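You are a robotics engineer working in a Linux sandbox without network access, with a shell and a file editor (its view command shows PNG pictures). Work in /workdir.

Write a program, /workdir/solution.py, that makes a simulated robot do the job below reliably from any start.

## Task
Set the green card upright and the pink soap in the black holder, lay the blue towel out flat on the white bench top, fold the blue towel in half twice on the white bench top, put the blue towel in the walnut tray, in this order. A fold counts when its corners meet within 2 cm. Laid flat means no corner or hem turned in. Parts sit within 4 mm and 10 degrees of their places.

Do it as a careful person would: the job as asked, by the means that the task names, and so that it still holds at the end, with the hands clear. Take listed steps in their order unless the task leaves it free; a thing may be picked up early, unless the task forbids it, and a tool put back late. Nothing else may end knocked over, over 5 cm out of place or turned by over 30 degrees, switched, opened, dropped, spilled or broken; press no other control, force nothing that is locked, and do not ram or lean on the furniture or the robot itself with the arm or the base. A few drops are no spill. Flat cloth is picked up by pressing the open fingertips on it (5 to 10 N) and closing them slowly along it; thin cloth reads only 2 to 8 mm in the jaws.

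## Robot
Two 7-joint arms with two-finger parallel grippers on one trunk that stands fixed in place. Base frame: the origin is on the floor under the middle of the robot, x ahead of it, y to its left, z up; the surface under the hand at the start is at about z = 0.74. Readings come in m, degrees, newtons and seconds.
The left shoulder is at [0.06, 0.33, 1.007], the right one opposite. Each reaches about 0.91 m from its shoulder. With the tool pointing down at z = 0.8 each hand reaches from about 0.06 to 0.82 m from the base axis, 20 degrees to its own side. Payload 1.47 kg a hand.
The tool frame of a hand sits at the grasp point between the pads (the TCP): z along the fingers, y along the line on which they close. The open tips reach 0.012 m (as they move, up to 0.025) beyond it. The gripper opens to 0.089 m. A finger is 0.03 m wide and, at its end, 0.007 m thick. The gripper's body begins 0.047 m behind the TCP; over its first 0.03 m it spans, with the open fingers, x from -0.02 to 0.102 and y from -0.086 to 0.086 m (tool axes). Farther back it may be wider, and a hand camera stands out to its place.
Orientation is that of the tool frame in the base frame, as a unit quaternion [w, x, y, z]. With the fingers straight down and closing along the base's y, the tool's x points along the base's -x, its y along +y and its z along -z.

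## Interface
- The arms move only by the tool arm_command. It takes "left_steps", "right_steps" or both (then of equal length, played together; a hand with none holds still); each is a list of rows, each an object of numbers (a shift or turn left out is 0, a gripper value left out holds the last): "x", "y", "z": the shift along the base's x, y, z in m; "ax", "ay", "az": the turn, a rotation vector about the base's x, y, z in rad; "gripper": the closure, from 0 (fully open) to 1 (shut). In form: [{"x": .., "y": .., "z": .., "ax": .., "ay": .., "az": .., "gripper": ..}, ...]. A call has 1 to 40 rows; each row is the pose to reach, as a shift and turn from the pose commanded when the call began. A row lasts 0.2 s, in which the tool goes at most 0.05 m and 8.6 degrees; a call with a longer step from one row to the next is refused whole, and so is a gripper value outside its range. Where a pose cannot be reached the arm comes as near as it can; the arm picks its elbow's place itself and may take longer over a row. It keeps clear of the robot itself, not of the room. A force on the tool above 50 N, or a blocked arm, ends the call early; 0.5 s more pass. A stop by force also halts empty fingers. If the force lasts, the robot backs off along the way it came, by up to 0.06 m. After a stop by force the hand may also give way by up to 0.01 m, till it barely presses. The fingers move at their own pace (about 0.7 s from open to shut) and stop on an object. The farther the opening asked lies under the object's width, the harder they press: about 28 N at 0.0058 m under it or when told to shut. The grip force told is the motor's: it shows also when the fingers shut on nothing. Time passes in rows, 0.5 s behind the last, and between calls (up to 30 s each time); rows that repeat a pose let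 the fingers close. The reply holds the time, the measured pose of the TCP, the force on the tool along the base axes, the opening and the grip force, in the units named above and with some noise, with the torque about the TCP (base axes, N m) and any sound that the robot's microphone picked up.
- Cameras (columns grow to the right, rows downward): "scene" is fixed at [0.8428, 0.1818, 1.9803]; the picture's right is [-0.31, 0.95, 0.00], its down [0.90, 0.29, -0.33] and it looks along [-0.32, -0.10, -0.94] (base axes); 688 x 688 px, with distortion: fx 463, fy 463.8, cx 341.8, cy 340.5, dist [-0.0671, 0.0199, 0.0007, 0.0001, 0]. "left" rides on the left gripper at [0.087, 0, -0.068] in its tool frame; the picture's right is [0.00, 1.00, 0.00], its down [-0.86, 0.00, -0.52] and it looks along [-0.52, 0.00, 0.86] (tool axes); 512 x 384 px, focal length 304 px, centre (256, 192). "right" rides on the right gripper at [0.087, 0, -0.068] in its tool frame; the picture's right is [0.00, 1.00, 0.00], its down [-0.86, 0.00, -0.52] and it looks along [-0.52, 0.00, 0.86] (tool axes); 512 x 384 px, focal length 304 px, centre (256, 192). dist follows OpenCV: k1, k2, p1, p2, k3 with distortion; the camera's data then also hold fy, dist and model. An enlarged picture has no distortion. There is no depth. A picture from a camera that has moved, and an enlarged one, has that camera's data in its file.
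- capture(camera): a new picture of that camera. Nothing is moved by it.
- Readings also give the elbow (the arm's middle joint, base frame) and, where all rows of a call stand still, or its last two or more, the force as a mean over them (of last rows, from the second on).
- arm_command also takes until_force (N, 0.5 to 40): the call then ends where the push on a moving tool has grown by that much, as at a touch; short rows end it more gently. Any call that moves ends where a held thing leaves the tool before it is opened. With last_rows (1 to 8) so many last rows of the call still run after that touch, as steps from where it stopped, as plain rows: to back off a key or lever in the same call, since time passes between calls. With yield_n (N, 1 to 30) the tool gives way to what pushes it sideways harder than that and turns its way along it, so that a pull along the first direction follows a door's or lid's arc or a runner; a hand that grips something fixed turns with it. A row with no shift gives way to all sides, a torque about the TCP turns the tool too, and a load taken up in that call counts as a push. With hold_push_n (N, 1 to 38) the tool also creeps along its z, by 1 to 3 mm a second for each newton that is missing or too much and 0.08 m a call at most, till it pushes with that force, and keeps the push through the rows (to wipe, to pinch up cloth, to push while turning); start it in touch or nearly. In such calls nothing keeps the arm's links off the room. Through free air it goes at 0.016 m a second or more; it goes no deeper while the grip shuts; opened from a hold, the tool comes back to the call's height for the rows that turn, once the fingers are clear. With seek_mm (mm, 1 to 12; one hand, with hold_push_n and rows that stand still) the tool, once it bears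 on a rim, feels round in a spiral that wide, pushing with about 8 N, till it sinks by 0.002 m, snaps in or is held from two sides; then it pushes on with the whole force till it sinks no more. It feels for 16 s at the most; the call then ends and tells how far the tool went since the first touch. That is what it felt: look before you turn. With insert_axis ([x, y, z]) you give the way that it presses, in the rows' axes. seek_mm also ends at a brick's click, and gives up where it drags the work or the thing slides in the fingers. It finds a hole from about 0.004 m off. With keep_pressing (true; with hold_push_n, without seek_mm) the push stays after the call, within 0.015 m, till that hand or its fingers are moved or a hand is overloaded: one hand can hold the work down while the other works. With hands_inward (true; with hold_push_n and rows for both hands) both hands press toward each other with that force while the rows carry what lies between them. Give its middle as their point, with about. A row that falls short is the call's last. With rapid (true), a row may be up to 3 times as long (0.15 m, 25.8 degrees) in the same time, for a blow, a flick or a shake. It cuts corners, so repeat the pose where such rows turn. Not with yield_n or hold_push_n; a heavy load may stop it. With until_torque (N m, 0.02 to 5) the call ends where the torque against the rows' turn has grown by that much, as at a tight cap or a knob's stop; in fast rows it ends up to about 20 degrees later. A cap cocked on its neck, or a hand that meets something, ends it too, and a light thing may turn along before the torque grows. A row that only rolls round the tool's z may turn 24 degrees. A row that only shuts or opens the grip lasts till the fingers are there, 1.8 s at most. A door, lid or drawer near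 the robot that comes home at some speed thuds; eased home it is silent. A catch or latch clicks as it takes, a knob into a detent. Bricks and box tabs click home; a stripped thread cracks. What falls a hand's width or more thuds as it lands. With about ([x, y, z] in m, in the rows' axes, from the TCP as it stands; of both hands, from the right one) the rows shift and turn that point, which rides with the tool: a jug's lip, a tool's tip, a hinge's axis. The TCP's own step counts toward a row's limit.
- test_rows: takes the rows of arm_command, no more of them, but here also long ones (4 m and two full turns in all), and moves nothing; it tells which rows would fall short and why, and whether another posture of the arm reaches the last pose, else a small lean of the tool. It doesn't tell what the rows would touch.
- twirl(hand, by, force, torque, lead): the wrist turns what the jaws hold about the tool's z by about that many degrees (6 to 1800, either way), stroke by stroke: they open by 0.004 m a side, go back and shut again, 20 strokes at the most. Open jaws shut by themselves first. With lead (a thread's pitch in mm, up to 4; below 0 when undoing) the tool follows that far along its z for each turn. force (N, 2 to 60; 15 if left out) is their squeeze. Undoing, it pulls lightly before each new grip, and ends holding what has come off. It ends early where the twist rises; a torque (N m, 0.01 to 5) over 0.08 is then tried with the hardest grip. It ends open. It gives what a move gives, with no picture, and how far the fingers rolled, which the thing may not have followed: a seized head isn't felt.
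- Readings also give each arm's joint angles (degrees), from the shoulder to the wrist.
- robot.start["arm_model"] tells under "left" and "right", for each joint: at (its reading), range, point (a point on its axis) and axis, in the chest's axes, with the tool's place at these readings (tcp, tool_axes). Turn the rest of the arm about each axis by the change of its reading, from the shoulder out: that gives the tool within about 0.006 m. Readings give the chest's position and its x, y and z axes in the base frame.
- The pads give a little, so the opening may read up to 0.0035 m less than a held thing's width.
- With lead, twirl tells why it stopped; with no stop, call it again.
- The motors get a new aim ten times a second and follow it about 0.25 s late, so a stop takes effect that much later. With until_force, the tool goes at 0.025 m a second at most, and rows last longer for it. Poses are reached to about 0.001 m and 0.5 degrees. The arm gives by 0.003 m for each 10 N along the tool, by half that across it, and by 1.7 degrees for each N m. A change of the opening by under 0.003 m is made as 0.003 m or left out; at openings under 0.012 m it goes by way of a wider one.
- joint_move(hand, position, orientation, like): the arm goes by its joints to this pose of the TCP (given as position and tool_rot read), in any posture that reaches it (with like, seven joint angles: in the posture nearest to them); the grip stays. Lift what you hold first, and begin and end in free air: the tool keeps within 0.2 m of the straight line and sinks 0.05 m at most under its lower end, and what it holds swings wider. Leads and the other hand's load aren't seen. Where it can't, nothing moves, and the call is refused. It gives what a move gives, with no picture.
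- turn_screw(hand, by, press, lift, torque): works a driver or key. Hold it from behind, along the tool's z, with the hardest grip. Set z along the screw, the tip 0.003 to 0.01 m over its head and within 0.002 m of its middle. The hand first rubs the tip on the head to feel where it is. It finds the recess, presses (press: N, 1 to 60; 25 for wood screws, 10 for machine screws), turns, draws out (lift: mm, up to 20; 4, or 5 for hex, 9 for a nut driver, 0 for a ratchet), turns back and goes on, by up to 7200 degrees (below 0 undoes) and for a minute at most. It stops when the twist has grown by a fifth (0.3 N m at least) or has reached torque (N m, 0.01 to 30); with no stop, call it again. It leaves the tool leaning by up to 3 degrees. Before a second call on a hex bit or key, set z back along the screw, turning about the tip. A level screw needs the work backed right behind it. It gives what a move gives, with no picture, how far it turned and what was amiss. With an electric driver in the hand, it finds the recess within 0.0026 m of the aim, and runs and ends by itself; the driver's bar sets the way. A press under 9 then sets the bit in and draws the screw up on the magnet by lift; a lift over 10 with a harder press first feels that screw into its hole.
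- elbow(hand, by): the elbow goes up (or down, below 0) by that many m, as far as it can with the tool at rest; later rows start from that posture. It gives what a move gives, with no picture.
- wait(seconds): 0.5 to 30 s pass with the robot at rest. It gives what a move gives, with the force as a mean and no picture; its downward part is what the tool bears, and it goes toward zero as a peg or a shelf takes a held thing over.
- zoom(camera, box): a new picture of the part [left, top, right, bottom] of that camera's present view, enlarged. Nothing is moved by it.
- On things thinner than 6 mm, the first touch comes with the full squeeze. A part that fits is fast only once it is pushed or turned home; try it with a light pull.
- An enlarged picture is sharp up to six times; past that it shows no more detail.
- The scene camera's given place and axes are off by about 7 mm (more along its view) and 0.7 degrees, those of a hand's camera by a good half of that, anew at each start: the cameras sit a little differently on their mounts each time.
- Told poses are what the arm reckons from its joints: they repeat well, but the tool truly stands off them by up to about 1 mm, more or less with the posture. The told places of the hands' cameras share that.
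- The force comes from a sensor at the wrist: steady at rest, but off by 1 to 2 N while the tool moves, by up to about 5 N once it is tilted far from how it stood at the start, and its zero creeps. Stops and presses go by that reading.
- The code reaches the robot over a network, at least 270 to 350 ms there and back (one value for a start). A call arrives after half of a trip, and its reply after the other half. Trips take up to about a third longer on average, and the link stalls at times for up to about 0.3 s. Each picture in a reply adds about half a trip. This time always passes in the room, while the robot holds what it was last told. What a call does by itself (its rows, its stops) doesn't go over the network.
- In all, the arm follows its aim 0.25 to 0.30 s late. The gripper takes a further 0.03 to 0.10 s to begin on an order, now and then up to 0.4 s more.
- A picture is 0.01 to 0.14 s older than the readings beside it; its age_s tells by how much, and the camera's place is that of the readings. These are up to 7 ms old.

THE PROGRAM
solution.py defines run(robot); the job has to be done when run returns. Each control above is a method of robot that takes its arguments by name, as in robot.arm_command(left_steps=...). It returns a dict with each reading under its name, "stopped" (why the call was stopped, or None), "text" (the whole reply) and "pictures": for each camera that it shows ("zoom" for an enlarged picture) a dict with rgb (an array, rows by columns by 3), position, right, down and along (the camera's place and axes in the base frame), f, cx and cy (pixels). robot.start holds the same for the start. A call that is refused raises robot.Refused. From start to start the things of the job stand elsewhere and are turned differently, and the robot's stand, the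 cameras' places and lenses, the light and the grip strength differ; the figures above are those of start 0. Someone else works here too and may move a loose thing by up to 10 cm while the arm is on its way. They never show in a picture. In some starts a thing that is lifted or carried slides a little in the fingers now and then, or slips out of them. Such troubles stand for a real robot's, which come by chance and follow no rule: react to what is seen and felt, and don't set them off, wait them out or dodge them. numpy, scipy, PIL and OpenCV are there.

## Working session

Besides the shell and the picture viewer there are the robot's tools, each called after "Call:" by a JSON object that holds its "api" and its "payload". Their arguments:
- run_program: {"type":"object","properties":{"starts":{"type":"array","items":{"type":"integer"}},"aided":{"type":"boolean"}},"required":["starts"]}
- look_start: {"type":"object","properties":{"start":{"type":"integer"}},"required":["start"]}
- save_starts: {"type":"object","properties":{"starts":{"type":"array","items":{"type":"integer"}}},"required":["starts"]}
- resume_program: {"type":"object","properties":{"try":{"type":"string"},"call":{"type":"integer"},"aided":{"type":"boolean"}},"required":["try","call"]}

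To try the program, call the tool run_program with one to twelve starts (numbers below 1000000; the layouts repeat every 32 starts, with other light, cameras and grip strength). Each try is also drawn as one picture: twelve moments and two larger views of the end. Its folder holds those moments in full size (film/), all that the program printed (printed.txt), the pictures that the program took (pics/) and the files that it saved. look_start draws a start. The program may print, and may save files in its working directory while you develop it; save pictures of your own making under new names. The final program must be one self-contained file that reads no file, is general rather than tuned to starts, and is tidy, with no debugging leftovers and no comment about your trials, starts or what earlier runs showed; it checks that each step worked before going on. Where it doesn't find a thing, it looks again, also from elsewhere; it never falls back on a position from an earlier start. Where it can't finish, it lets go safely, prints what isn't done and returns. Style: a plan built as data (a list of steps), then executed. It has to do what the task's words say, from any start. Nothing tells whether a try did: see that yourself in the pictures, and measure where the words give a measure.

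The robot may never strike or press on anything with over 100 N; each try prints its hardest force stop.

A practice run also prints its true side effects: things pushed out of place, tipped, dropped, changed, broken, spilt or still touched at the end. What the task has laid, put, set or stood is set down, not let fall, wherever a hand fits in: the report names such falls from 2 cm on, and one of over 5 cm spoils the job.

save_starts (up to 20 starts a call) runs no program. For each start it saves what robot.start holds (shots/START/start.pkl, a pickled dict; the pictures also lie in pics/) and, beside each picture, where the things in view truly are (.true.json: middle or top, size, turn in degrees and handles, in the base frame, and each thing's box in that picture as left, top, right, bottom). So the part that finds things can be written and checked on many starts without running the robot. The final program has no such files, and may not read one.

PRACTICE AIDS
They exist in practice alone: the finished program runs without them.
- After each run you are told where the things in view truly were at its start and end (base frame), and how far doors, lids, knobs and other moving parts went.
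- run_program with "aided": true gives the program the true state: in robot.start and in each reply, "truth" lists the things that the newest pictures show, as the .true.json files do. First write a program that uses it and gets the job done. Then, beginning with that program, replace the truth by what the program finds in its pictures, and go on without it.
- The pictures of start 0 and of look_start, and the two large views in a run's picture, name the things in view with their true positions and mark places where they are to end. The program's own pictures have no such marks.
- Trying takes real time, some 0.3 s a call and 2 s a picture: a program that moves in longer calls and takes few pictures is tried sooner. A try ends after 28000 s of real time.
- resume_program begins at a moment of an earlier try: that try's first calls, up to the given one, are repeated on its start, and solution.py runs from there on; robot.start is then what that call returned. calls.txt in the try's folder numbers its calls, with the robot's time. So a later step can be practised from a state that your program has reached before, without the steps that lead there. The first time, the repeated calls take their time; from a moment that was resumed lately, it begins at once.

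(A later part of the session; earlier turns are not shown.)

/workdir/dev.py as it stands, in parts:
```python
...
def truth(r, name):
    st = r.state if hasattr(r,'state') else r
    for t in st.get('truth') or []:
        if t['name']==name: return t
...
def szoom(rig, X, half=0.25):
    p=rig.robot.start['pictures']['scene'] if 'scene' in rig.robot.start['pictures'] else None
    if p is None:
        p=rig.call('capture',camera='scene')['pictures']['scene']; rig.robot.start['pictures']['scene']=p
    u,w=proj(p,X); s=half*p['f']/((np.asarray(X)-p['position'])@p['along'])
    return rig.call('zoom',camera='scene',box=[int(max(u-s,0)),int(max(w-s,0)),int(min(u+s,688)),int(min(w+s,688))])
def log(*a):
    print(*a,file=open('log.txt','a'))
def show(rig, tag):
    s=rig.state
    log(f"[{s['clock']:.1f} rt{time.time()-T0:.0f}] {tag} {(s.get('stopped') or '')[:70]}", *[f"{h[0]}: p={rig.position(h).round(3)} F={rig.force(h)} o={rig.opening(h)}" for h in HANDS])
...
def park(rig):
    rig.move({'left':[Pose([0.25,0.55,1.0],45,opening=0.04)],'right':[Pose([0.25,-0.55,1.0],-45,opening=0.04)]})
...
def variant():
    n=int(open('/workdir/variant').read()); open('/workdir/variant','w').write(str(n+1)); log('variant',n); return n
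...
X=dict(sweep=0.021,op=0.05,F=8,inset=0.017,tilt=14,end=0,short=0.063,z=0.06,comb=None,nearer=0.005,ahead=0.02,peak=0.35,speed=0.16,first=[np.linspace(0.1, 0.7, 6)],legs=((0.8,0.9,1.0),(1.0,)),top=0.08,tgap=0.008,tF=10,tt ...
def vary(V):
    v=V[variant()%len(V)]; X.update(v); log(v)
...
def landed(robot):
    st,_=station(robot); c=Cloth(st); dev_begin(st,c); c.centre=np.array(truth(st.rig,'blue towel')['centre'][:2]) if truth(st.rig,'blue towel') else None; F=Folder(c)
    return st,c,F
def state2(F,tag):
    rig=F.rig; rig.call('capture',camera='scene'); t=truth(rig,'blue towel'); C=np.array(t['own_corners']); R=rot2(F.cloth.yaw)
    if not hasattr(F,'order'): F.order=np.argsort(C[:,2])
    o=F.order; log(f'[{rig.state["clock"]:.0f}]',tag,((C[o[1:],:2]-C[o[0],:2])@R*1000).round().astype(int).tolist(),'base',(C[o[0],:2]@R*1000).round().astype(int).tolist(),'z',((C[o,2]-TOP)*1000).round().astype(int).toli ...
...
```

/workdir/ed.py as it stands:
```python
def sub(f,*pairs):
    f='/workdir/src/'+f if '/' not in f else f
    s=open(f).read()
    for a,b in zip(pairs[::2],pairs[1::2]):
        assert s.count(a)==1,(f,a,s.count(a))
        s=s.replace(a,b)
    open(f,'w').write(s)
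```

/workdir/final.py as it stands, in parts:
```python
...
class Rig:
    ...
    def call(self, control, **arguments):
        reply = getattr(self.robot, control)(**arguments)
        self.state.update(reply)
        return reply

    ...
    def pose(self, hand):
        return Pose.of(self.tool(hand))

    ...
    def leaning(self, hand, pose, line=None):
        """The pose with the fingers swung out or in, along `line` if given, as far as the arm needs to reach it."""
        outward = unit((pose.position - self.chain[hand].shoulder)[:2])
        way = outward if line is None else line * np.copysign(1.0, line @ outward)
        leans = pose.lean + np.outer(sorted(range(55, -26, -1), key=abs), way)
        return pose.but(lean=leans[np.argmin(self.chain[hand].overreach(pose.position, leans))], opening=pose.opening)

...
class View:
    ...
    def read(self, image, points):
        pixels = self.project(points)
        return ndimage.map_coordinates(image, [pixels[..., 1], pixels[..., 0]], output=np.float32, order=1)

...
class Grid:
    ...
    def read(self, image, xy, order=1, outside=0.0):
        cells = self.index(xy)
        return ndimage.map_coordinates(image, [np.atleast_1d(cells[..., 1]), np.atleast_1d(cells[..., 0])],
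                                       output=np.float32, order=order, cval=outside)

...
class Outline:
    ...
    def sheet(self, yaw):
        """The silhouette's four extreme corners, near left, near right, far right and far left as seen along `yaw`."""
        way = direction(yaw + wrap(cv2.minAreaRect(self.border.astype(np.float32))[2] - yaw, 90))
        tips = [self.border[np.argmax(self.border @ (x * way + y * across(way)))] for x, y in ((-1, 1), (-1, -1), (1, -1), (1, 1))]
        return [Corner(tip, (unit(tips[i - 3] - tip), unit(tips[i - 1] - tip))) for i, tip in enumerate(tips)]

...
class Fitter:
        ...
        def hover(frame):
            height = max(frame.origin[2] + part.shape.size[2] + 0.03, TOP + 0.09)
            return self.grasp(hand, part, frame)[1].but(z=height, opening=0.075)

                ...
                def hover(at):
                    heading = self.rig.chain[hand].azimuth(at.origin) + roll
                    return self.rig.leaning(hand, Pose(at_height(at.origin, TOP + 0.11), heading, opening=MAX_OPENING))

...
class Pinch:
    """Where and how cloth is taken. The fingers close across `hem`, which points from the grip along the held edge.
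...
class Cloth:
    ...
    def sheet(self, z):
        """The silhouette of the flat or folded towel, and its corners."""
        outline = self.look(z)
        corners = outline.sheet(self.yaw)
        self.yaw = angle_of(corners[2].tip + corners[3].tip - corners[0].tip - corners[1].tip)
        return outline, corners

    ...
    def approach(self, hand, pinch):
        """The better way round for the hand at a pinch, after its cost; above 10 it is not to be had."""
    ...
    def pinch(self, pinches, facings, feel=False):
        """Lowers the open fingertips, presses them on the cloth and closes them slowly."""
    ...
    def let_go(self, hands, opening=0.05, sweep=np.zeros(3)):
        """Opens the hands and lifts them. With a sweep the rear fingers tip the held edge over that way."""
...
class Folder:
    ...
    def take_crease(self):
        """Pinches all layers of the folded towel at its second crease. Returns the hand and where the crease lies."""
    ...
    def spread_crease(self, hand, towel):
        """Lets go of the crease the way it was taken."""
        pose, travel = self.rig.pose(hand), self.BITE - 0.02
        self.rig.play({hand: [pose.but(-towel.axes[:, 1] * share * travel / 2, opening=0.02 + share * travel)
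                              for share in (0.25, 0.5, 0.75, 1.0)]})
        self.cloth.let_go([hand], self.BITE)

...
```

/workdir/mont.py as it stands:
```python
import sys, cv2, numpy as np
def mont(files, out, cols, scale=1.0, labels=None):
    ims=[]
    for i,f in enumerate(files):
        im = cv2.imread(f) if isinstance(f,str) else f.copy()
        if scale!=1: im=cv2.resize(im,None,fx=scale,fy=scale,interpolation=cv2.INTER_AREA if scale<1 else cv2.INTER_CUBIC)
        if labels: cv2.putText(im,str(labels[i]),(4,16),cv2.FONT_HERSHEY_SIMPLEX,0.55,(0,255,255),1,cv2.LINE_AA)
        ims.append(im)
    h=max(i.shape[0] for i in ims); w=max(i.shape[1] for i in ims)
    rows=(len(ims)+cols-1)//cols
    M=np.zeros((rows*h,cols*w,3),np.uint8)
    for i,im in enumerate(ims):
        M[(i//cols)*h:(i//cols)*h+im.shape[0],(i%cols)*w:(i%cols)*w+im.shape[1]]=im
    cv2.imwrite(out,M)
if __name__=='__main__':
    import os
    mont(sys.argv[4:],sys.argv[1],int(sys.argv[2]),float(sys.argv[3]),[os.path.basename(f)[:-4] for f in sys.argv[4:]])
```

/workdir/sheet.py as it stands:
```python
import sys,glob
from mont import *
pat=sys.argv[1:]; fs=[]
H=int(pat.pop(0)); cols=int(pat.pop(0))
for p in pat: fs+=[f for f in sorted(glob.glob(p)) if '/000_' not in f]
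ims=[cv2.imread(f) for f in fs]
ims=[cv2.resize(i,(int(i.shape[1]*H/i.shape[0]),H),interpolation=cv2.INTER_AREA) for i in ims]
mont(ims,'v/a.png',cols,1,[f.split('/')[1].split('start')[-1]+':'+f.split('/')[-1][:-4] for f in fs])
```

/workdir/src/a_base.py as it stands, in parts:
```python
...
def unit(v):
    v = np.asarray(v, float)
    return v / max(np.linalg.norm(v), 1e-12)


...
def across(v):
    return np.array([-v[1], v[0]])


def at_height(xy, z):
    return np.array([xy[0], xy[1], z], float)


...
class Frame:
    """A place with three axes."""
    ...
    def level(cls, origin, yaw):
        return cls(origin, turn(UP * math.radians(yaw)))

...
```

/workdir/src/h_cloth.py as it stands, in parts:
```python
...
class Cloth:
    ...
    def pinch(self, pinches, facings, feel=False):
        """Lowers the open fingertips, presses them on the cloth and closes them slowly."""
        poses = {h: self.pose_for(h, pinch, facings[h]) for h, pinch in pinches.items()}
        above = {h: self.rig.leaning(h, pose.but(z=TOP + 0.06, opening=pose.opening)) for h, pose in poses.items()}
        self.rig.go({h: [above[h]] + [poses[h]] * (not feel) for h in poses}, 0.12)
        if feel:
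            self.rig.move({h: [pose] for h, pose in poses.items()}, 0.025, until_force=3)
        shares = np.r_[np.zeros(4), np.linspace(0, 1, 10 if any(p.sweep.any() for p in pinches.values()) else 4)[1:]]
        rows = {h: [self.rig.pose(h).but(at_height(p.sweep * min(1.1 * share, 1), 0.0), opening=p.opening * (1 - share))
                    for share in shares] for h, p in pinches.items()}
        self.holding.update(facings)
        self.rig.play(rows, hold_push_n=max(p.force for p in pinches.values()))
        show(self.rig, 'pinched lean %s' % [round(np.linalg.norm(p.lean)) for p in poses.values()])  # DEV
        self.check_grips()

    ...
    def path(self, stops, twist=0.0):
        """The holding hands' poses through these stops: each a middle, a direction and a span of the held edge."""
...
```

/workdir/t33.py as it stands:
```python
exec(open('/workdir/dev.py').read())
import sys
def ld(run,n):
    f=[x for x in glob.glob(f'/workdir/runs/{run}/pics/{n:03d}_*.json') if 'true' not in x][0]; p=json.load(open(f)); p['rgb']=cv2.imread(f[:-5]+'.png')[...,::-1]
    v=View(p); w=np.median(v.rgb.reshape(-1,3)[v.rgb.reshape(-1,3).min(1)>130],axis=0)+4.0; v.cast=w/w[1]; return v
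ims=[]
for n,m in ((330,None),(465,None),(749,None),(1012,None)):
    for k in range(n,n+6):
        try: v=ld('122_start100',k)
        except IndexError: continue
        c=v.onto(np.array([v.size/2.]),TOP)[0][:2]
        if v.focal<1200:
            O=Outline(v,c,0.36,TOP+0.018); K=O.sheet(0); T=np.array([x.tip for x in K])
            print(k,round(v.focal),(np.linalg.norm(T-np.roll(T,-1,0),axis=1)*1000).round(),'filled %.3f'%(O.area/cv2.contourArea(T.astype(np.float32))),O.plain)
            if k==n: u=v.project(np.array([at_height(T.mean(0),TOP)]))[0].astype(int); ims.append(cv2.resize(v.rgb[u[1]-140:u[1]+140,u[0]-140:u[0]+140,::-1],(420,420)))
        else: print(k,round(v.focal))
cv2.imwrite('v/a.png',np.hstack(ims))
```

View /workdir/v/a.png

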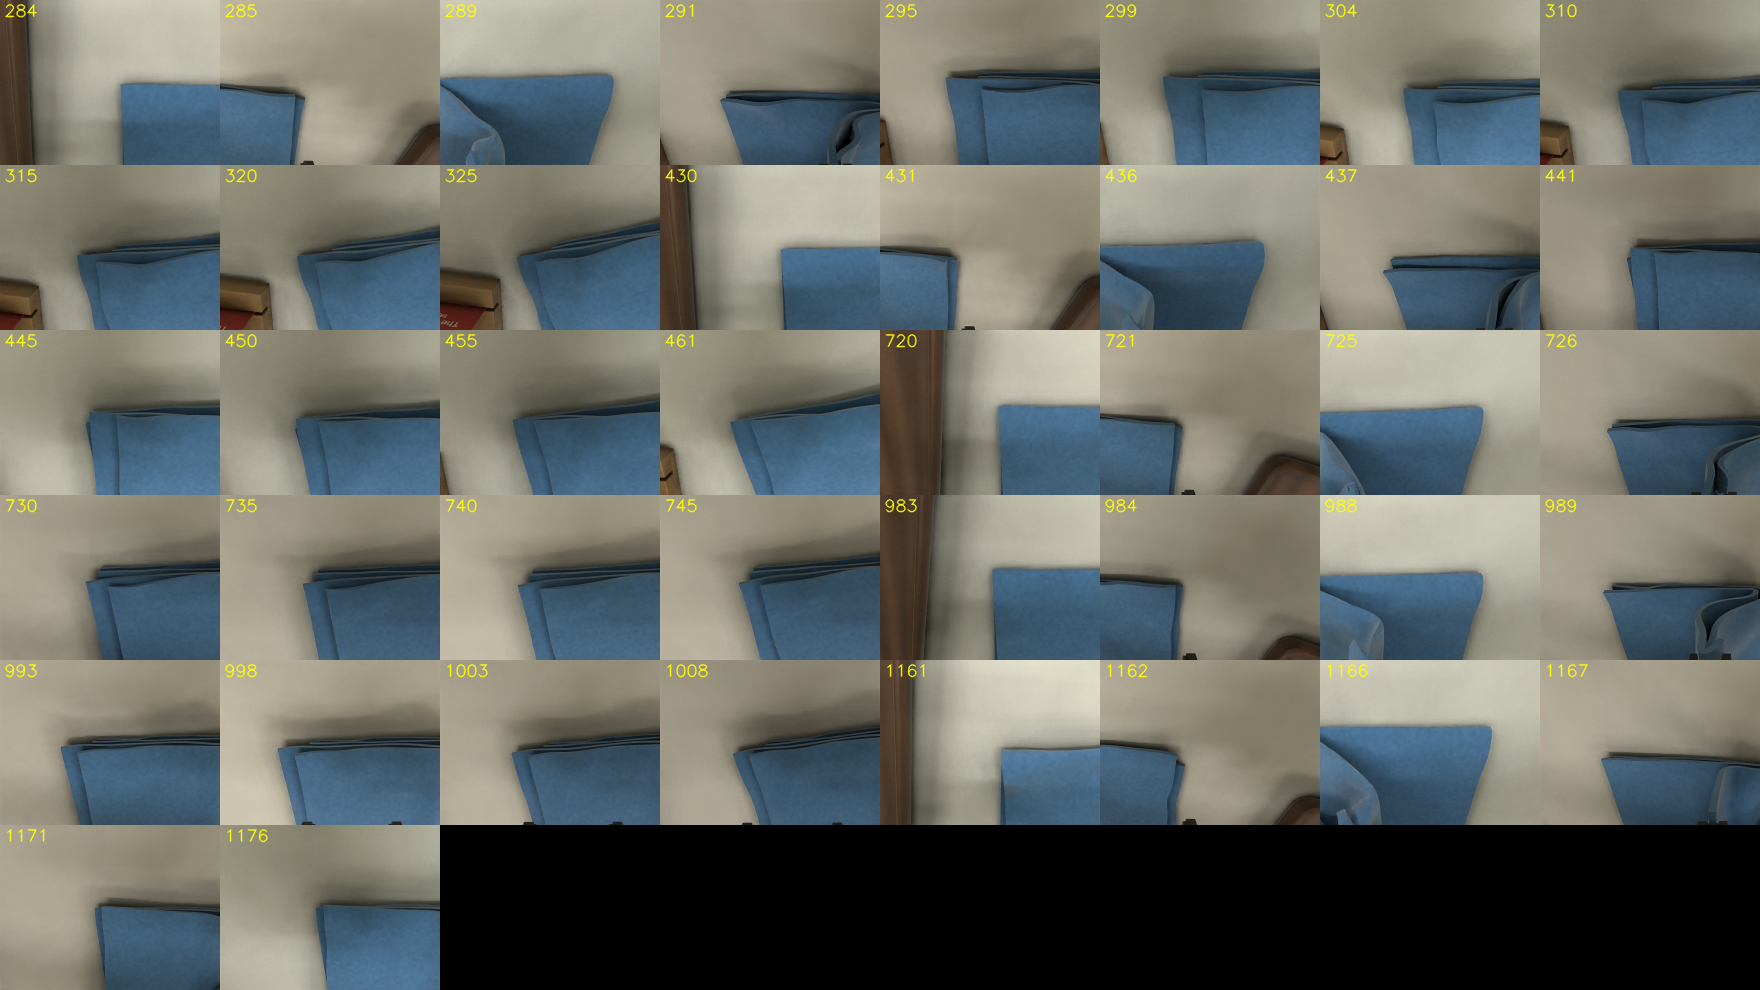

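```bash
cd /workdir; sed -i 's/v.focal<1200/v.focal[0]<1200/; s/round(v.focal)/round(v.focal[0])/g' t33.py; python3 t33.py
```

```text
330 1046 [142. 212. 160. 209.] filled 1.107 True
331 1034 [140. 213. 159. 212.] filled 1.109 True
332 1034 [140. 213. 160. 211.] filled 1.105 True
333 1034 [140. 213. 159. 212.] filled 1.109 True
335 507 [85. 71. 71. 71.] filled 1.090 True
465 1044 [138. 213. 146. 221.] filled 1.074 True
466 3448
467 1043 [137. 215. 146. 221.] filled 1.074 True
468 1040 [138. 214. 146. 221.] filled 1.073 True
469 1040 [138. 214. 146. 221.] filled 1.073 True
749 1063 [143. 214. 154. 210.] filled 1.069 True
750 3455
751 1060 [145. 214. 153. 210.] filled 1.069 True
752 1063 [145. 213. 152. 210.] filled 1.072 True
753 1061 [143. 213. 153. 211.] filled 1.073 True
1012 1060 [143. 218. 162. 214.] filled 1.076 True
1013 1053 [142. 218. 162. 214.] filled 1.079 True
1014 1053 [144. 217. 162. 214.] filled 1.074 True
1015 1053 [144. 217. 162. 214.] filled 1.073 True
1017 499 [82. 67. 67. 74.] filled 1.115 True
```

```bash
cd /workdir; echo 0 > variant; cat >> dev.py <<'E'
def midfold(F,hands):
    c=F.cloth; rig=F.rig; nl,nr,fr,fl=[k.tip for k in c.sheet(TOP+0.01)[1]]
    t=truth(rig,'blue towel'); C=np.array(t['own_corners'])[:,:2]; err=C.mean(0)-(fl+fr)/2; way=unit(fl-fr); along=-across(way); err=way*(err@way)
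    far=(fl+fr)/2+err; near=(nl+nr)/2+err; near=far+along*((near-far)@along); log('err',err*1000,'near off',((nl+nr)/2+err-near)@way*1000)
    Z=np.array(t['own_corners'])[:,2]; y=C@way; R_=np.argsort(y)[:2]; L_=np.argsort(y)[2:]; R_=R_[np.argsort(-Z[R_])]; L_=L_[np.argsort(Z[L_])]; F.order=np.r_[R_,L_]
    if len(hands)==2: pins={hands[0]:Pinch(near+X['dn']*along+X['off']*way,along,X['op'],X['F'],tilt=X['nl']*along,height=0.014),hands[1]:Pinch(far-X['df']*along+X['off']*way,-along,X['op'],X['F'],height=0.014)}
    else: pins={hands[0]:Pinch(near+X['dn']*along+X['off']*way,-along,X['op'],X['F'],height=0.014)}
    fac={h:c.approach(h,p)[1] for h,p in pins.items()}; c.hover(pins,fac); c.pinch(pins,fac)
    S={h:rig.pose(h) for h in pins}
    P=lambda st:{h:[rig.leaning(h,S[h].but(at_height(way*y,0),z=TOP+z,lean=pins[h].tilt+l*way),along) for y,z,l in st] for h in S}
    rig.go(P(X['up']),0.1); show(rig,'up'); state2(F,'hang'); [rig.call('capture',camera=h) for h in S]
    rig.go(P(X['lay']),0.08); state2(F,'down'); [rig.call('capture',camera=h) for h in S]
    c.let_go(list(S),0.06,-X['rs']*at_height(way,0)); c.park(); state2(F,'LANDED'); szoom(rig,truth(rig,'blue towel')['centre'],0.17)
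E
cat > solution.py <<'E'
exec(open('/workdir/dev.py').read())
CK={'3':'112_start3/ck_165'}[os.getcwd().split('start')[-1]]
X.update(dn=0.035,df=0.025,off=0,op=0.06,F=8,nl=16,rs=0.022,up=[(0,0.15,0),(0.05,0.15,0)],lay=[(0.03,0.125,0),(-0.01,0.08,0),(-0.05,0.035,0),(-0.06,0.025,0)])
def run(robot):
    st,c,F=landed(robot); rig=st.rig
    vary([dict(hands=('right','left')),dict(hands=('right',),dn=0.085)])
    midfold(F,X['hands'])
E
```

```text
(no output)
```

Call:
{"api": "resume_program", "payload": {"try": "112_start3", "call": 165, "aided": true}}

```text
start 3: the program ran to its end; ended at 381 s after 19 calls; force stops 0; side effects: none; picture: runs/125_start3/film.png
truly, at the start (base frame, m): black holder middle [0.313, 0.413, 0.755], turned -81.0 degrees; green card middle [0.54, 0.301, 0.783], turned -61.0 degrees; pink soap middle [0.235, 0.146, 0.749], turned -107.0 degrees; blue towel middle [0.361, 0.008, 0.759], its own corners [[0.292, -0.026, 0.743], [0.427, -0.08, 0.743], [0.383, 0.181, 0.744], [0.25, -0.053, 0.768]], 30% lying open; white bench top top [0.529, 0.0, 0.74], turned -90.0 degrees; tray top [0.512, -0.349, 0.745], turned -76.0 degrees; cream card middle [0.577, 0.321, 0.783], turned -61.0 degrees; red card middle [0.613, 0.341, 0.783], turned -61.0 degrees; oak card rack middle [0.577, 0.321, 0.751], turned -61.0 degrees; walnut tray middle [0.512, -0.349, 0.752], turned -76.0 degrees
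truly, at the end (base frame, m): black holder middle [0.312, 0.413, 0.755], turned -81.0 degrees; green card middle [0.344, 0.417, 0.791], turned 99.0 degrees; pink soap middle [0.294, 0.411, 0.765], turned -81.0 degrees; blue towel middle [0.533, 0.061, 0.757], its own corners [[0.625, 0.144, 0.743], [0.625, 0.155, 0.747], [0.624, 0.155, 0.755], [0.62, 0.097, 0.743]], 26% lying open; white bench top top [0.529, 0.0, 0.74], turned -90.0 degrees; tray top [0.512, -0.349, 0.745], turned -76.0 degrees; walnut tray middle [0.512, -0.349, 0.752], turned -76.0 degrees; cream card middle [0.577, 0.321, 0.783], turned -61.0 degrees; red card middle [0.614, 0.341, 0.783], turned -61.0 degrees; oak card rack middle [0.577, 0.321, 0.751], turned -61.0 degrees
```

Call:
{"api": "resume_program", "payload": {"try": "112_start3", "call": 165, "aided": true}}

```text
start 3: the program ran to its end; ended at 376 s after 15 calls; force stops 0; side effects: none; picture: runs/126_start3/film.png
truly, at the start (base frame, m): black holder middle [0.313, 0.413, 0.755], turned -81.0 degrees; green card middle [0.54, 0.301, 0.783], turned -61.0 degrees; pink soap middle [0.235, 0.146, 0.749], turned -107.0 degrees; blue towel middle [0.361, 0.008, 0.759], its own corners [[0.292, -0.026, 0.743], [0.427, -0.08, 0.743], [0.383, 0.181, 0.744], [0.25, -0.053, 0.768]], 30% lying open; white bench top top [0.529, 0.0, 0.74], turned -90.0 degrees; tray top [0.512, -0.349, 0.745], turned -76.0 degrees; cream card middle [0.577, 0.321, 0.783], turned -61.0 degrees; red card middle [0.613, 0.341, 0.783], turned -61.0 degrees; oak card rack middle [0.577, 0.321, 0.751], turned -61.0 degrees; walnut tray middle [0.512, -0.349, 0.752], turned -76.0 degrees
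truly, at the end (base frame, m): black holder middle [0.312, 0.413, 0.755], turned -81.0 degrees; green card middle [0.344, 0.417, 0.791], turned 99.0 degrees; pink soap middle [0.294, 0.411, 0.765], turned -81.0 degrees; blue towel middle [0.517, 0.09, 0.756], its own corners [[0.597, -0.057, 0.743], [0.61, 0.237, 0.743], [0.619, 0.124, 0.75], [0.593, 0.088, 0.748]], 38% lying open; white bench top top [0.529, 0.0, 0.74], turned -90.0 degrees; tray top [0.512, -0.349, 0.745], turned -76.0 degrees; walnut tray middle [0.512, -0.349, 0.752], turned -76.0 degrees; cream card middle [0.577, 0.321, 0.783], turned -61.0 degrees; red card middle [0.614, 0.341, 0.783], turned -61.0 degrees; oak card rack middle [0.577, 0.321, 0.751], turned -61.0 degrees
```

```bash
cd /workdir; grep -h -E 'SPREAD|Trouble|pinched|err| up' runs/12[56]_start3/log.txt | cut -c1-200; python3 sheet.py 280 5 'runs/125_start3/pics/*[tm].png' 'runs/126_start3/pics/*[tm].png'
```

```text
err [ 0.0432 -0.3485] near off 0.8616114429246202
[358.9 rt824] pinched lean [16, 0]  l: p=[0.611 0.091 0.749] F=[ 1.1 -1.2  8.5] o=0.012 r: p=[0.458 0.077 0.75 ] F=[1.1 0.8 8. ] o=0.0103
[361.9 rt837] up  l: p=[0.602 0.144 0.883] F=[ 0.3  0.1 -0.2] o=0.0092 r: p=[0.451 0.123 0.883] F=[ 0.5 -0.5 -1. ] o=0.0089
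[362] hang [[5, 9], [5, 20], [0, 35]] base [638, 55] z [22, 8, 7, 19] SPREAD 35.2 top 0.903
[366] down [[10, 44], [13, 55], [9, 56]] base [631, 22] z [3, 3, 7, 15] SPREAD 57.0 top 0.79
[380] LANDED [[11, 46], [12, 57], [11, 57]] base [627, 22] z [3, 3, 7, 15] SPREAD 58.2 top 0.784
err [ 0.0432 -0.3482] near off 0.8621092234075312
[360.0 rt39] pinched lean [0]  l: p=[0.3   0.52  1.001] F=[0.4 0.  0. ] o=0.0396 r: p=[0.504 0.083 0.747] F=[ 0.9 -0.8  7.9] o=0.006
[363.0 rt50] up  l: p=[0.3  0.52 1.  ] F=[0.4 0.2 0. ] o=0.0396 r: p=[0.496 0.13  0.883] F=[ 0.2 -0.5 -1.2] o=0.0048
[363] hang [[-13, -144], [38, 146], [24, 37]] base [599, 16] z [8, 3, 3, 10] SPREAD 294.4 top 0.901
[367] down [[-12, -145], [36, 146], [28, 33]] base [599, 16] z [8, 3, 3, 10] SPREAD 294.3 top 0.805
[375] LANDED [[-13, -144], [35, 146], [30, 33]] base [599, 17] z [8, 3, 3, 10] SPREAD 294.3 top 0.797
```

View /workdir/v/a.png

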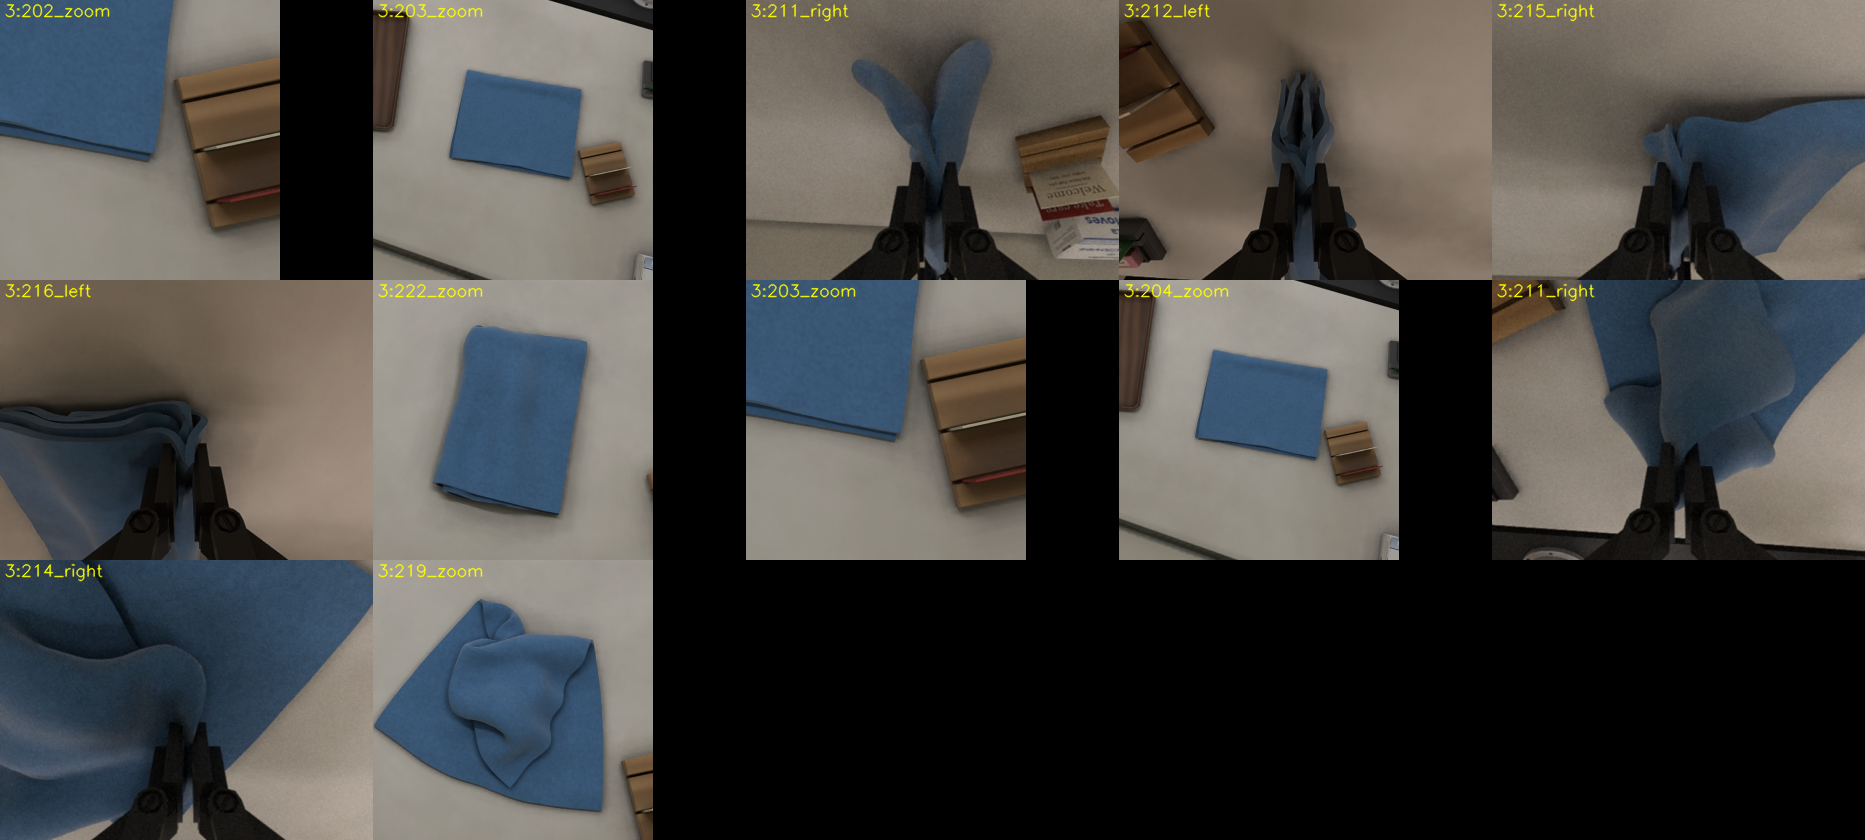

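```bash
cd /workdir; for r in 053 054 055 056 057 058 063 064 065 066 067 068 069 070 071 072 073 074 075 076; do f=runs/${r}_start57/log.txt; [ -f $f ] || continue;  echo "$r $(grep -E "^\{'" $f | head -1 | cut -c1-130) | $(grep -E 'layers \[\[' $f | tail -1 | sed -E 's/.*\] (.*) layers \[\[0, 0\], (.*\]\]) z (.*\]) #.*SPREAD ([0-9.]+).*/\1 \2 \3 \4/')"; done; for r in 095 096 097 098 099; do grep -E "^\{'" runs/${r}_start57/log.txt; done
```

```text
053  | FOLD2 [-10, 9], [-15, 9], [-10, -32]] [3, 9, 15, 19] 41.4
054  | FOLD2 [-10, 10], [-16, 12], [-12, -9]] [3, 9, 15, 21] 21.4
055 {'sweep': 0, 'comb': [(0, 0, 0.03), (0.01, 0, 0.04), (0.06, 0.004, 0.04)]} | FOLD2 [-10, 10], [-14, 10], [-12, -15]] [3, 9, 15, 22] 25.1
056 {'comb': [(0, 0, 0.03), (0.01, 0, 0.04), (0.06, 0.004, 0.04)]} | FOLD2 [-9, 10], [-17, 12], [-14, -8]] [3, 10, 15, 24] 20.8
057 {'end': -20, 'short': 0.05, 'z': 0.03, 'comb': [(0, 0, 0.02), (0.02, 0.01, 0.02), (0.05, 0.015, 0.02)]} | FOLD2 [-10, 8], [-3, -17], [-1, -32]] [3, 10, 14, 21] 41.0
058  | 
063  | FOLD2 [-9, 10], [-14, 13], [-11, -15]] [3, 9, 14, 22] 28.2
064 {'op': 0.04, 'inset': 0.012, 'sweep': 0.016, 'short': 0.038} | FOLD2 [-10, 9], [-11, 15], [-9, -13]] [3, 9, 14, 22] 28.1
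065 {'comb': [(0, 0, 0.016), (0, 0, 0.016), (0.02, 0.035, 0.016)]} | FOLD2 [-8, 11], [-24, 23], [-24, 7]] [3, 10, 14, 22] 33.2
066 {'z': 0.06, 'short': 0.045} | FOLD2 [16, -37], [6, -28], [-1, -8]] [3, 3, 9, 14] 40.3
067 {'short': 0.04, 'z': 0.03, 'comb': [(0, 0, 0.02), (0, 0, 0.02), (0.05, 0.015, 0.02)]} | FOLD2 [-7, 12], [-14, 20], [-18, 1]] [3, 10, 13, 20] 24.4
068 {'z': 0.06, 'short': 0.07} | FOLD2 [-10, 9], [-4, 0], [-4, -11]] [3, 9, 13, 21] 20.9
069 {'z': 0.05, 'short': 0.06} | FOLD2 [-10, 9], [-4, 4], [-4, -10]] [3, 9, 12, 23] 19.9
070 {'z': 0.07, 'short': 0.08} | FOLD2 [-10, 9], [-5, -2], [-6, -12]] [3, 10, 14, 22] 21.4
071 {'z': 0.06, 'short': 0.07, 'sweep': 0} | FOLD2 [-11, 9], [-3, 1], [1, -18]] [3, 9, 14, 21] 29.5
072  | TRAY [-10, 2], [-4, -24], [-4, -41]] [36, 45, 38, 37] 43.5
073  | 
074 {'more': 14} | 
075 {'ttilt': 18, 'more': 12, 'tgap': 0.012} | 
076 {'ttilt': 10, 'more': 20, 'top': 0.07} | 
{'rel': [(0, 0, None), (0.006, 0, 0.02), (0.012, 0, 0.03), (0.022, 0, 0.05), (0.035, 0.003, 0.07), (0.035, 0.003, 0.07)]}
{'rel': [(0, 0, None), (0.006, 0, 0.02), (0.012, 0, 0.03), (0.022, 0, 0.05), (0.035, 0.003, 0.07), (0.035, 0.003, 0.07)], 'z': 0.08, 'short': 0.076, 'peak': 0.42}
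{'rel': [(0, 0, None), (0.006, 0, 0.02), (0.012, 0, 0.03), (0.022, 0, 0.05), (0.035, 0.003, 0.07), (0.035, 0.003, 0.07)], 'end': -35, 'z': 0.055, 'short': 0.04}
{'rel': [(0, 0, None), (0.006, 0, 0.02), (0.012, 0, 0.03), (0.022, 0, 0.05), (0.035, 0.003, 0.07), (0.035, 0.003, 0.07)], 'end': 14}
{'rel': [(0, 0, None), (0.006, 0, 0.02), (0.012, 0, 0.03), (0.022, 0, 0.05), (0.035, 0.003, 0.07), (0.035, 0.003, 0.07)], 'z': 0.045, 'short': 0.045, 'peak': 0.42}
```

```bash
cd /workdir; echo 0 > variant; python3 - <<'E'
from ed import sub
sub('src/h_cloth.py',"np.linspace(0, 1, 10 if any(p.sweep.any() for p in pinches.values()) else 4)[1:]]","np.linspace(0, 1, 10 if any(p.sweep.any() for p in pinches.values()) else X.get('rows', 4))[1:]]")
sub('./dev.py',"state2(F,'hang'); [rig.call('capture',camera=h) for h in S]","state2(F,'hang')","state2(F,'down'); [rig.call('capture',camera=h) for h in S]","state2(F,'down'); rig.call('capture',camera=hands[-1])",
 "c.park(); state2(F,'LANDED'); szoom(rig,truth(rig,'blue towel')['centre'],0.17)","state2(F,'LANDED')")
E
cat > solution.py <<'E'
exec(open('/workdir/dev.py').read())
CK={'3':'112_start3/ck_165'}[os.getcwd().split('start')[-1]]
X.update(hands=('right','left'),dn=0.035,df=0.025,off=0,op=0.06,F=8,nl=16,rs=0.022,up=[(0,0.1,0),(0.02,0.175,0),(0.07,0.17,0)],lay=[(0.06,0.15,0),(0.02,0.11,0),(-0.045,0.045,0),(-0.09,0.028,0)])
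def run(robot):
    st,c,F=landed(robot); rig=st.rig
    vary([dict(F=8,rows=10),dict(F=14,rows=10),dict(F=10,rows=10,op=0.08),dict(F=10,rows=10,op=0.042,df=0.018)])
    midfold(F,X['hands'])
E
```

```text
(no output)
```

Call:
{"api": "resume_program", "payload": {"try": "112_start3", "call": 165, "aided": true}}

```text
start 3: the program ran to its end; ended at 375 s after 13 calls; force stops 0; side effects: none; picture: runs/127_start3/film.png
truly, at the start (base frame, m): black holder middle [0.313, 0.413, 0.755], turned -81.0 degrees; green card middle [0.54, 0.301, 0.783], turned -61.0 degrees; pink soap middle [0.235, 0.146, 0.749], turned -107.0 degrees; blue towel middle [0.361, 0.008, 0.759], its own corners [[0.292, -0.026, 0.743], [0.427, -0.08, 0.743], [0.383, 0.181, 0.744], [0.25, -0.053, 0.768]], 30% lying open; white bench top top [0.529, 0.0, 0.74], turned -90.0 degrees; tray top [0.512, -0.349, 0.745], turned -76.0 degrees; cream card middle [0.577, 0.321, 0.783], turned -61.0 degrees; red card middle [0.613, 0.341, 0.783], turned -61.0 degrees; oak card rack middle [0.577, 0.321, 0.751], turned -61.0 degrees; walnut tray middle [0.512, -0.349, 0.752], turned -76.0 degrees
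truly, at the end (base frame, m): black holder middle [0.312, 0.413, 0.755], turned -81.0 degrees; green card middle [0.344, 0.417, 0.791], turned 99.0 degrees; pink soap middle [0.294, 0.411, 0.765], turned -81.0 degrees; blue towel middle [0.536, 0.034, 0.753], its own corners [[0.63, 0.12, 0.743], [0.633, 0.135, 0.746], [0.627, 0.129, 0.757], [0.63, 0.084, 0.743]], 28% lying open; white bench top top [0.529, 0.0, 0.74], turned -90.0 degrees; tray top [0.512, -0.349, 0.745], turned -76.0 degrees; walnut tray middle [0.512, -0.349, 0.752], turned -76.0 degrees; cream card middle [0.577, 0.321, 0.783], turned -61.0 degrees; oak card rack middle [0.577, 0.321, 0.751], turned -61.0 degrees; red card middle [0.614, 0.341, 0.783], turned -61.0 degrees
```

Call:
{"api": "resume_program", "payload": {"try": "112_start3", "call": 165, "aided": true}}

```text
start 3: the program ran to its end; ended at 373 s after 13 calls; force stops 0; side effects: none; picture: runs/128_start3/film.png
truly, at the start (base frame, m): black holder middle [0.313, 0.413, 0.755], turned -81.0 degrees; green card middle [0.54, 0.301, 0.783], turned -61.0 degrees; pink soap middle [0.235, 0.146, 0.749], turned -107.0 degrees; blue towel middle [0.361, 0.008, 0.759], its own corners [[0.292, -0.026, 0.743], [0.427, -0.08, 0.743], [0.383, 0.181, 0.744], [0.25, -0.053, 0.768]], 30% lying open; white bench top top [0.529, 0.0, 0.74], turned -90.0 degrees; tray top [0.512, -0.349, 0.745], turned -76.0 degrees; cream card middle [0.577, 0.321, 0.783], turned -61.0 degrees; red card middle [0.613, 0.341, 0.783], turned -61.0 degrees; oak card rack middle [0.577, 0.321, 0.751], turned -61.0 degrees; walnut tray middle [0.512, -0.349, 0.752], turned -76.0 degrees
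truly, at the end (base frame, m): black holder middle [0.312, 0.413, 0.755], turned -81.0 degrees; green card middle [0.344, 0.417, 0.791], turned 99.0 degrees; pink soap middle [0.294, 0.411, 0.765], turned -81.0 degrees; blue towel middle [0.538, 0.036, 0.755], its own corners [[0.632, 0.118, 0.743], [0.635, 0.131, 0.748], [0.633, 0.129, 0.758], [0.629, 0.077, 0.743]], 28% lying open; white bench top top [0.529, 0.0, 0.74], turned -90.0 degrees; tray top [0.512, -0.349, 0.745], turned -76.0 degrees; walnut tray middle [0.512, -0.349, 0.752], turned -76.0 degrees; cream card middle [0.577, 0.321, 0.783], turned -61.0 degrees; oak card rack middle [0.577, 0.321, 0.751], turned -61.0 degrees; red card middle [0.614, 0.341, 0.783], turned -61.0 degrees
```

Call:
{"api": "resume_program", "payload": {"try": "112_start3", "call": 165, "aided": true}}

```text
start 3: the program ran to its end; ended at 374 s after 13 calls; force stops 0; side effects: none; picture: runs/129_start3/film.png
truly, at the start (base frame, m): black holder middle [0.313, 0.413, 0.755], turned -81.0 degrees; green card middle [0.54, 0.301, 0.783], turned -61.0 degrees; pink soap middle [0.235, 0.146, 0.749], turned -107.0 degrees; blue towel middle [0.361, 0.008, 0.759], its own corners [[0.292, -0.026, 0.743], [0.427, -0.08, 0.743], [0.383, 0.181, 0.744], [0.25, -0.053, 0.768]], 30% lying open; white bench top top [0.529, 0.0, 0.74], turned -90.0 degrees; tray top [0.512, -0.349, 0.745], turned -76.0 degrees; cream card middle [0.577, 0.321, 0.783], turned -61.0 degrees; red card middle [0.613, 0.341, 0.783], turned -61.0 degrees; oak card rack middle [0.577, 0.321, 0.751], turned -61.0 degrees; walnut tray middle [0.512, -0.349, 0.752], turned -76.0 degrees
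truly, at the end (base frame, m): black holder middle [0.312, 0.413, 0.755], turned -81.0 degrees; green card middle [0.344, 0.417, 0.791], turned 99.0 degrees; pink soap middle [0.294, 0.411, 0.765], turned -81.0 degrees; blue towel middle [0.538, 0.027, 0.753], its own corners [[0.619, 0.129, 0.744], [0.64, 0.111, 0.743], [0.634, 0.12, 0.757], [0.638, 0.066, 0.743]], 29% lying open; white bench top top [0.529, 0.0, 0.74], turned -90.0 degrees; tray top [0.512, -0.349, 0.745], turned -76.0 degrees; walnut tray middle [0.512, -0.349, 0.752], turned -76.0 degrees; cream card middle [0.577, 0.321, 0.783], turned -61.0 degrees; oak card rack middle [0.577, 0.321, 0.751], turned -61.0 degrees; red card middle [0.614, 0.341, 0.783], turned -61.0 degrees
```

```bash
cd /workdir; grep -h -E "SPREAD|Trouble|pinched|^\{" runs/12[789]_start3/log.txt | sed -E 's/p=\[[^]]*\] F=\[[^]]*\] //g' | cut -c1-200
```

```text
{'F': 8, 'rows': 10}
[361.4 rt43] pinched lean [16, 0]  l: o=0.012 r: o=0.0108
[365] hang [[5, 14], [6, 26], [-1, 41]] base [634, 68] z [43, 30, 27, 38] SPREAD 41.4 top 0.926
[369] down [[2, 36], [7, 51], [1, 45]] base [636, 7] z [3, 3, 6, 16] SPREAD 51.0 top 0.794
[374] LANDED [[4, 36], [9, 50], [2, 45]] base [636, 8] z [3, 3, 6, 17] SPREAD 51.1 top 0.776
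{'F': 14, 'rows': 10}
[360.4 rt38] pinched lean [16, 0]  l: o=0.0127 r: o=0.0108
[364] hang [[13, 10], [12, 21], [6, 38]] base [629, 84] z [36, 23, 23, 33] SPREAD 38.0 top 0.922
[368] down [[6, 41], [9, 52], [7, 51]] base [634, 2] z [3, 3, 8, 17] SPREAD 53.1 top 0.794
[373] LANDED [[8, 40], [12, 53], [10, 51]] base [634, 1] z [3, 3, 8, 18] SPREAD 54.3 top 0.79
{'F': 10, 'rows': 10, 'op': 0.08}
[361.5 rt45] pinched lean [16, 0]  l: o=0.0096 r: o=0.0132
[365] hang [[-12, 14], [8, 23], [1, 50]] base [636, 65] z [54, 14, 46, 55] SPREAD 50.2 top 0.935
[369] down [[-11, 65], [7, 44], [2, 53]] base [641, -11] z [3, 4, 3, 17] SPREAD 65.8 top 0.8
[374] LANDED [[-11, 65], [7, 44], [2, 54]] base [641, -11] z [3, 4, 3, 17] SPREAD 65.8 top 0.782
```

```bash
cd /workdir; echo 0 > variant; python3 - <<'E'
from ed import sub
sub('src/h_cloth.py',"X.get('rows', 4))[1:]]","4)[1:]]")
E
cat >> dev.py <<'E'
def settle(F,stops,back):
    hand,towel=F.take_crease(); path=partial(F.carrying,hand,F.cloth.holding[hand]); bed=towel@Frame.level((0,-back,0),0)
    F.rig.go({hand:path(towel,stops[0])},0.12); state2(F,'  lifted'); F.rig.go({hand:path(bed,stops[1])},0.08); state2(F,'  down'); F.spread_crease(hand,bed); state2(F,'settled')
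E
cat > solution.py <<'E'
exec(open('/workdir/dev.py').read())
CK={'3':'112_start3/ck_165'}[os.getcwd().split('start')[-1]]
def run(robot):
    st,c,F=landed(robot); rig=st.rig
    K=c.sheet(TOP+0.015)[1]; state2(F,'before'); v=variant()
    if v==0:
        settle(F,(F.LIFT,F.LAY[1:]),0.07); settle(F,(F.LIFT,F.LAY[1:]),0.05)
    if v==1:
        settle(F,([(0.04,0.075,-10),(0.05,0.13,-10)],[(0.1,0.1,-38),(0.075,0.06,-45),(0.055,0.04,-40),(0.047,0.022,-10)]),0.07)
E
```

```text
(no output)
```

Call:
{"api": "resume_program", "payload": {"try": "112_start3", "call": 179, "aided": true}}

```text
start 3: the program ran to its end; ended at 438 s after 32 calls; force stops 0; side effects: none; picture: runs/130_start3/film.png
truly, at the start (base frame, m): black holder middle [0.313, 0.413, 0.755], turned -81.0 degrees; green card middle [0.54, 0.301, 0.783], turned -61.0 degrees; pink soap middle [0.235, 0.146, 0.749], turned -107.0 degrees; blue towel middle [0.361, 0.008, 0.759], its own corners [[0.292, -0.026, 0.743], [0.427, -0.08, 0.743], [0.383, 0.181, 0.744], [0.25, -0.053, 0.768]], 30% lying open; white bench top top [0.529, 0.0, 0.74], turned -90.0 degrees; tray top [0.512, -0.349, 0.745], turned -76.0 degrees; cream card middle [0.577, 0.321, 0.783], turned -61.0 degrees; red card middle [0.613, 0.341, 0.783], turned -61.0 degrees; oak card rack middle [0.577, 0.321, 0.751], turned -61.0 degrees; walnut tray middle [0.512, -0.349, 0.752], turned -76.0 degrees
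truly, at the end (base frame, m): black holder middle [0.312, 0.413, 0.755], turned -81.0 degrees; green card middle [0.344, 0.417, 0.791], turned 99.0 degrees; pink soap middle [0.294, 0.411, 0.765], turned -81.0 degrees; blue towel middle [0.531, 0.004, 0.754], its own corners [[0.659, 0.021, 0.759], [0.652, 0.021, 0.743], [0.649, 0.027, 0.748], [0.659, 0.031, 0.756]], 26% lying open; white bench top top [0.529, 0.0, 0.74], turned -90.0 degrees; tray top [0.512, -0.349, 0.745], turned -76.0 degrees; walnut tray middle [0.512, -0.349, 0.752], turned -76.0 degrees; cream card middle [0.577, 0.321, 0.783], turned -61.0 degrees; oak card rack middle [0.577, 0.321, 0.751], turned -61.0 degrees; red card middle [0.614, 0.341, 0.783], turned -61.0 degrees
```

Call:
{"api": "resume_program", "payload": {"try": "112_start3", "call": 179, "aided": true}}

```text
start 3: the program ran to its end; ended at 406 s after 17 calls; force stops 0; side effects: none; picture: runs/131_start3/film.png
truly, at the start (base frame, m): black holder middle [0.313, 0.413, 0.755], turned -81.0 degrees; green card middle [0.54, 0.301, 0.783], turned -61.0 degrees; pink soap middle [0.235, 0.146, 0.749], turned -107.0 degrees; blue towel middle [0.361, 0.008, 0.759], its own corners [[0.292, -0.026, 0.743], [0.427, -0.08, 0.743], [0.383, 0.181, 0.744], [0.25, -0.053, 0.768]], 30% lying open; white bench top top [0.529, 0.0, 0.74], turned -90.0 degrees; tray top [0.512, -0.349, 0.745], turned -76.0 degrees; cream card middle [0.577, 0.321, 0.783], turned -61.0 degrees; red card middle [0.613, 0.341, 0.783], turned -61.0 degrees; oak card rack middle [0.577, 0.321, 0.751], turned -61.0 degrees; walnut tray middle [0.512, -0.349, 0.752], turned -76.0 degrees
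truly, at the end (base frame, m): black holder middle [0.312, 0.413, 0.755], turned -81.0 degrees; green card middle [0.344, 0.417, 0.791], turned 99.0 degrees; pink soap middle [0.294, 0.411, 0.765], turned -81.0 degrees; blue towel middle [0.538, 0.063, 0.758], its own corners [[0.61, 0.15, 0.77], [0.648, 0.108, 0.743], [0.649, 0.099, 0.749], [0.62, 0.119, 0.747]], 23% lying open; white bench top top [0.529, 0.0, 0.74], turned -90.0 degrees; tray top [0.512, -0.349, 0.745], turned -76.0 degrees; cream card middle [0.577, 0.321, 0.783], turned -61.0 degrees; oak card rack middle [0.577, 0.321, 0.751], turned -61.0 degrees; red card middle [0.614, 0.341, 0.783], turned -61.0 degrees; walnut tray middle [0.512, -0.349, 0.752], turned -76.0 degrees
```

```bash
cd /workdir; grep -h -E "SPREAD|Trouble|pinched|^\{" runs/13[01]_start3/log.txt | sed -E 's/p=\[[^]]*\] F=\[[^]]*\] //g' | cut -c1-200
```

```text
[383] before [[-6, 3], [1, 2], [2, -24]] base [646, 160] z [3, 9, 18, 25] SPREAD 28.2 top 0.776
[395.8 rt41] pinched lean [14]  l: o=0.0396 r: o=0.0163
[398]   lifted [[-4, 7], [3, 5], [1, -10]] base [647, 83] z [3, 9, 15, 24] SPREAD 17.5 top 0.843
[402]   down [[-4, 7], [3, 6], [1, 4]] base [658, 35] z [3, 9, 17, 27] SPREAD 7.8 top 0.802
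[407] settled [[-4, 6], [4, 5], [4, -9]] base [661, 42] z [3, 9, 18, 26] SPREAD 16.4 top 0.779
[425.0 rt122] pinched lean [14]  l: o=0.0396 r: o=0.0173
[427]   lifted [[-5, 6], [5, 7], [7, -5]] base [632, 120] z [3, 8, 15, 21] SPREAD 15.6 top 0.852
[432]   down [[-4, 7], [3, 10], [-48, 62]] base [645, 86] z [3, 8, 24, 3] SPREAD 79.1 top 0.807
[437] settled [[-4, 6], [6, 11], [7, 1]] base [647, 86] z [3, 8, 16, 19] SPREAD 12.2 top 0.781
[382] before [[-6, 3], [1, 2], [2, -24]] base [646, 160] z [3, 9, 18, 25] SPREAD 28.2 top 0.776
[393.9 rt36] pinched lean [14]  l: o=0.0396 r: o=0.0156
[396]   lifted [[0, 14], [7, 56], [18, 64]] base [615, 38] z [3, 7, 21, 51] SPREAD 66.6 top 0.896
[401]   down [[0, -9], [-11, 8], [-44, 56]] base [653, 21] z [3, 9, 11, 6] SPREAD 78.6 top 0.803
[406] settled [[0, -9], [-26, 15], [-32, 47]] base [657, 21] z [3, 9, 7, 30] SPREAD 64.2 top 0.794
```

```bash
cd /workdir; grep -E "pinched|look" runs/130_start3/log.txt | cut -c1-170; python3 sheet.py 330 5 'runs/130_start3/pics/*_zoom.png' 'runs/130_start3/pics/*_right.png'
```

```text
[383 rt10] look 168 area 0.26 open 0.27 | 0.2 #0 d250 | 0.3 #0 d122 | 3.0 #3 d4 | 3.1 #2 d217
[383 rt13] look 170 area 0.26 open 0.27 | 0.2 #0 d250 | 0.2 #0 d122 | 3.0 #3 d4 | 3.0 #2 d217
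[395.8 rt41] pinched lean [14]  l: p=[0.3  0.52 1.  ] F=[ 0.5 -0.6  0.2] o=0.0396 r: p=[0.525 0.147 0.749] F=[-1.2 -3.6 11.8] o=0.0163
[414 rt98] look 185 area 0.24 open 0.25 | 0.9 #2 d253 | 2.0 #0 d133 | 3.2 #2 d218
[425.0 rt122] pinched lean [14]  l: p=[0.3  0.52 1.  ] F=[0.8 0.  0. ] o=0.0396 r: p=[0.536 0.07  0.749] F=[-1.  -3.5 11.1] o=0.0173
```

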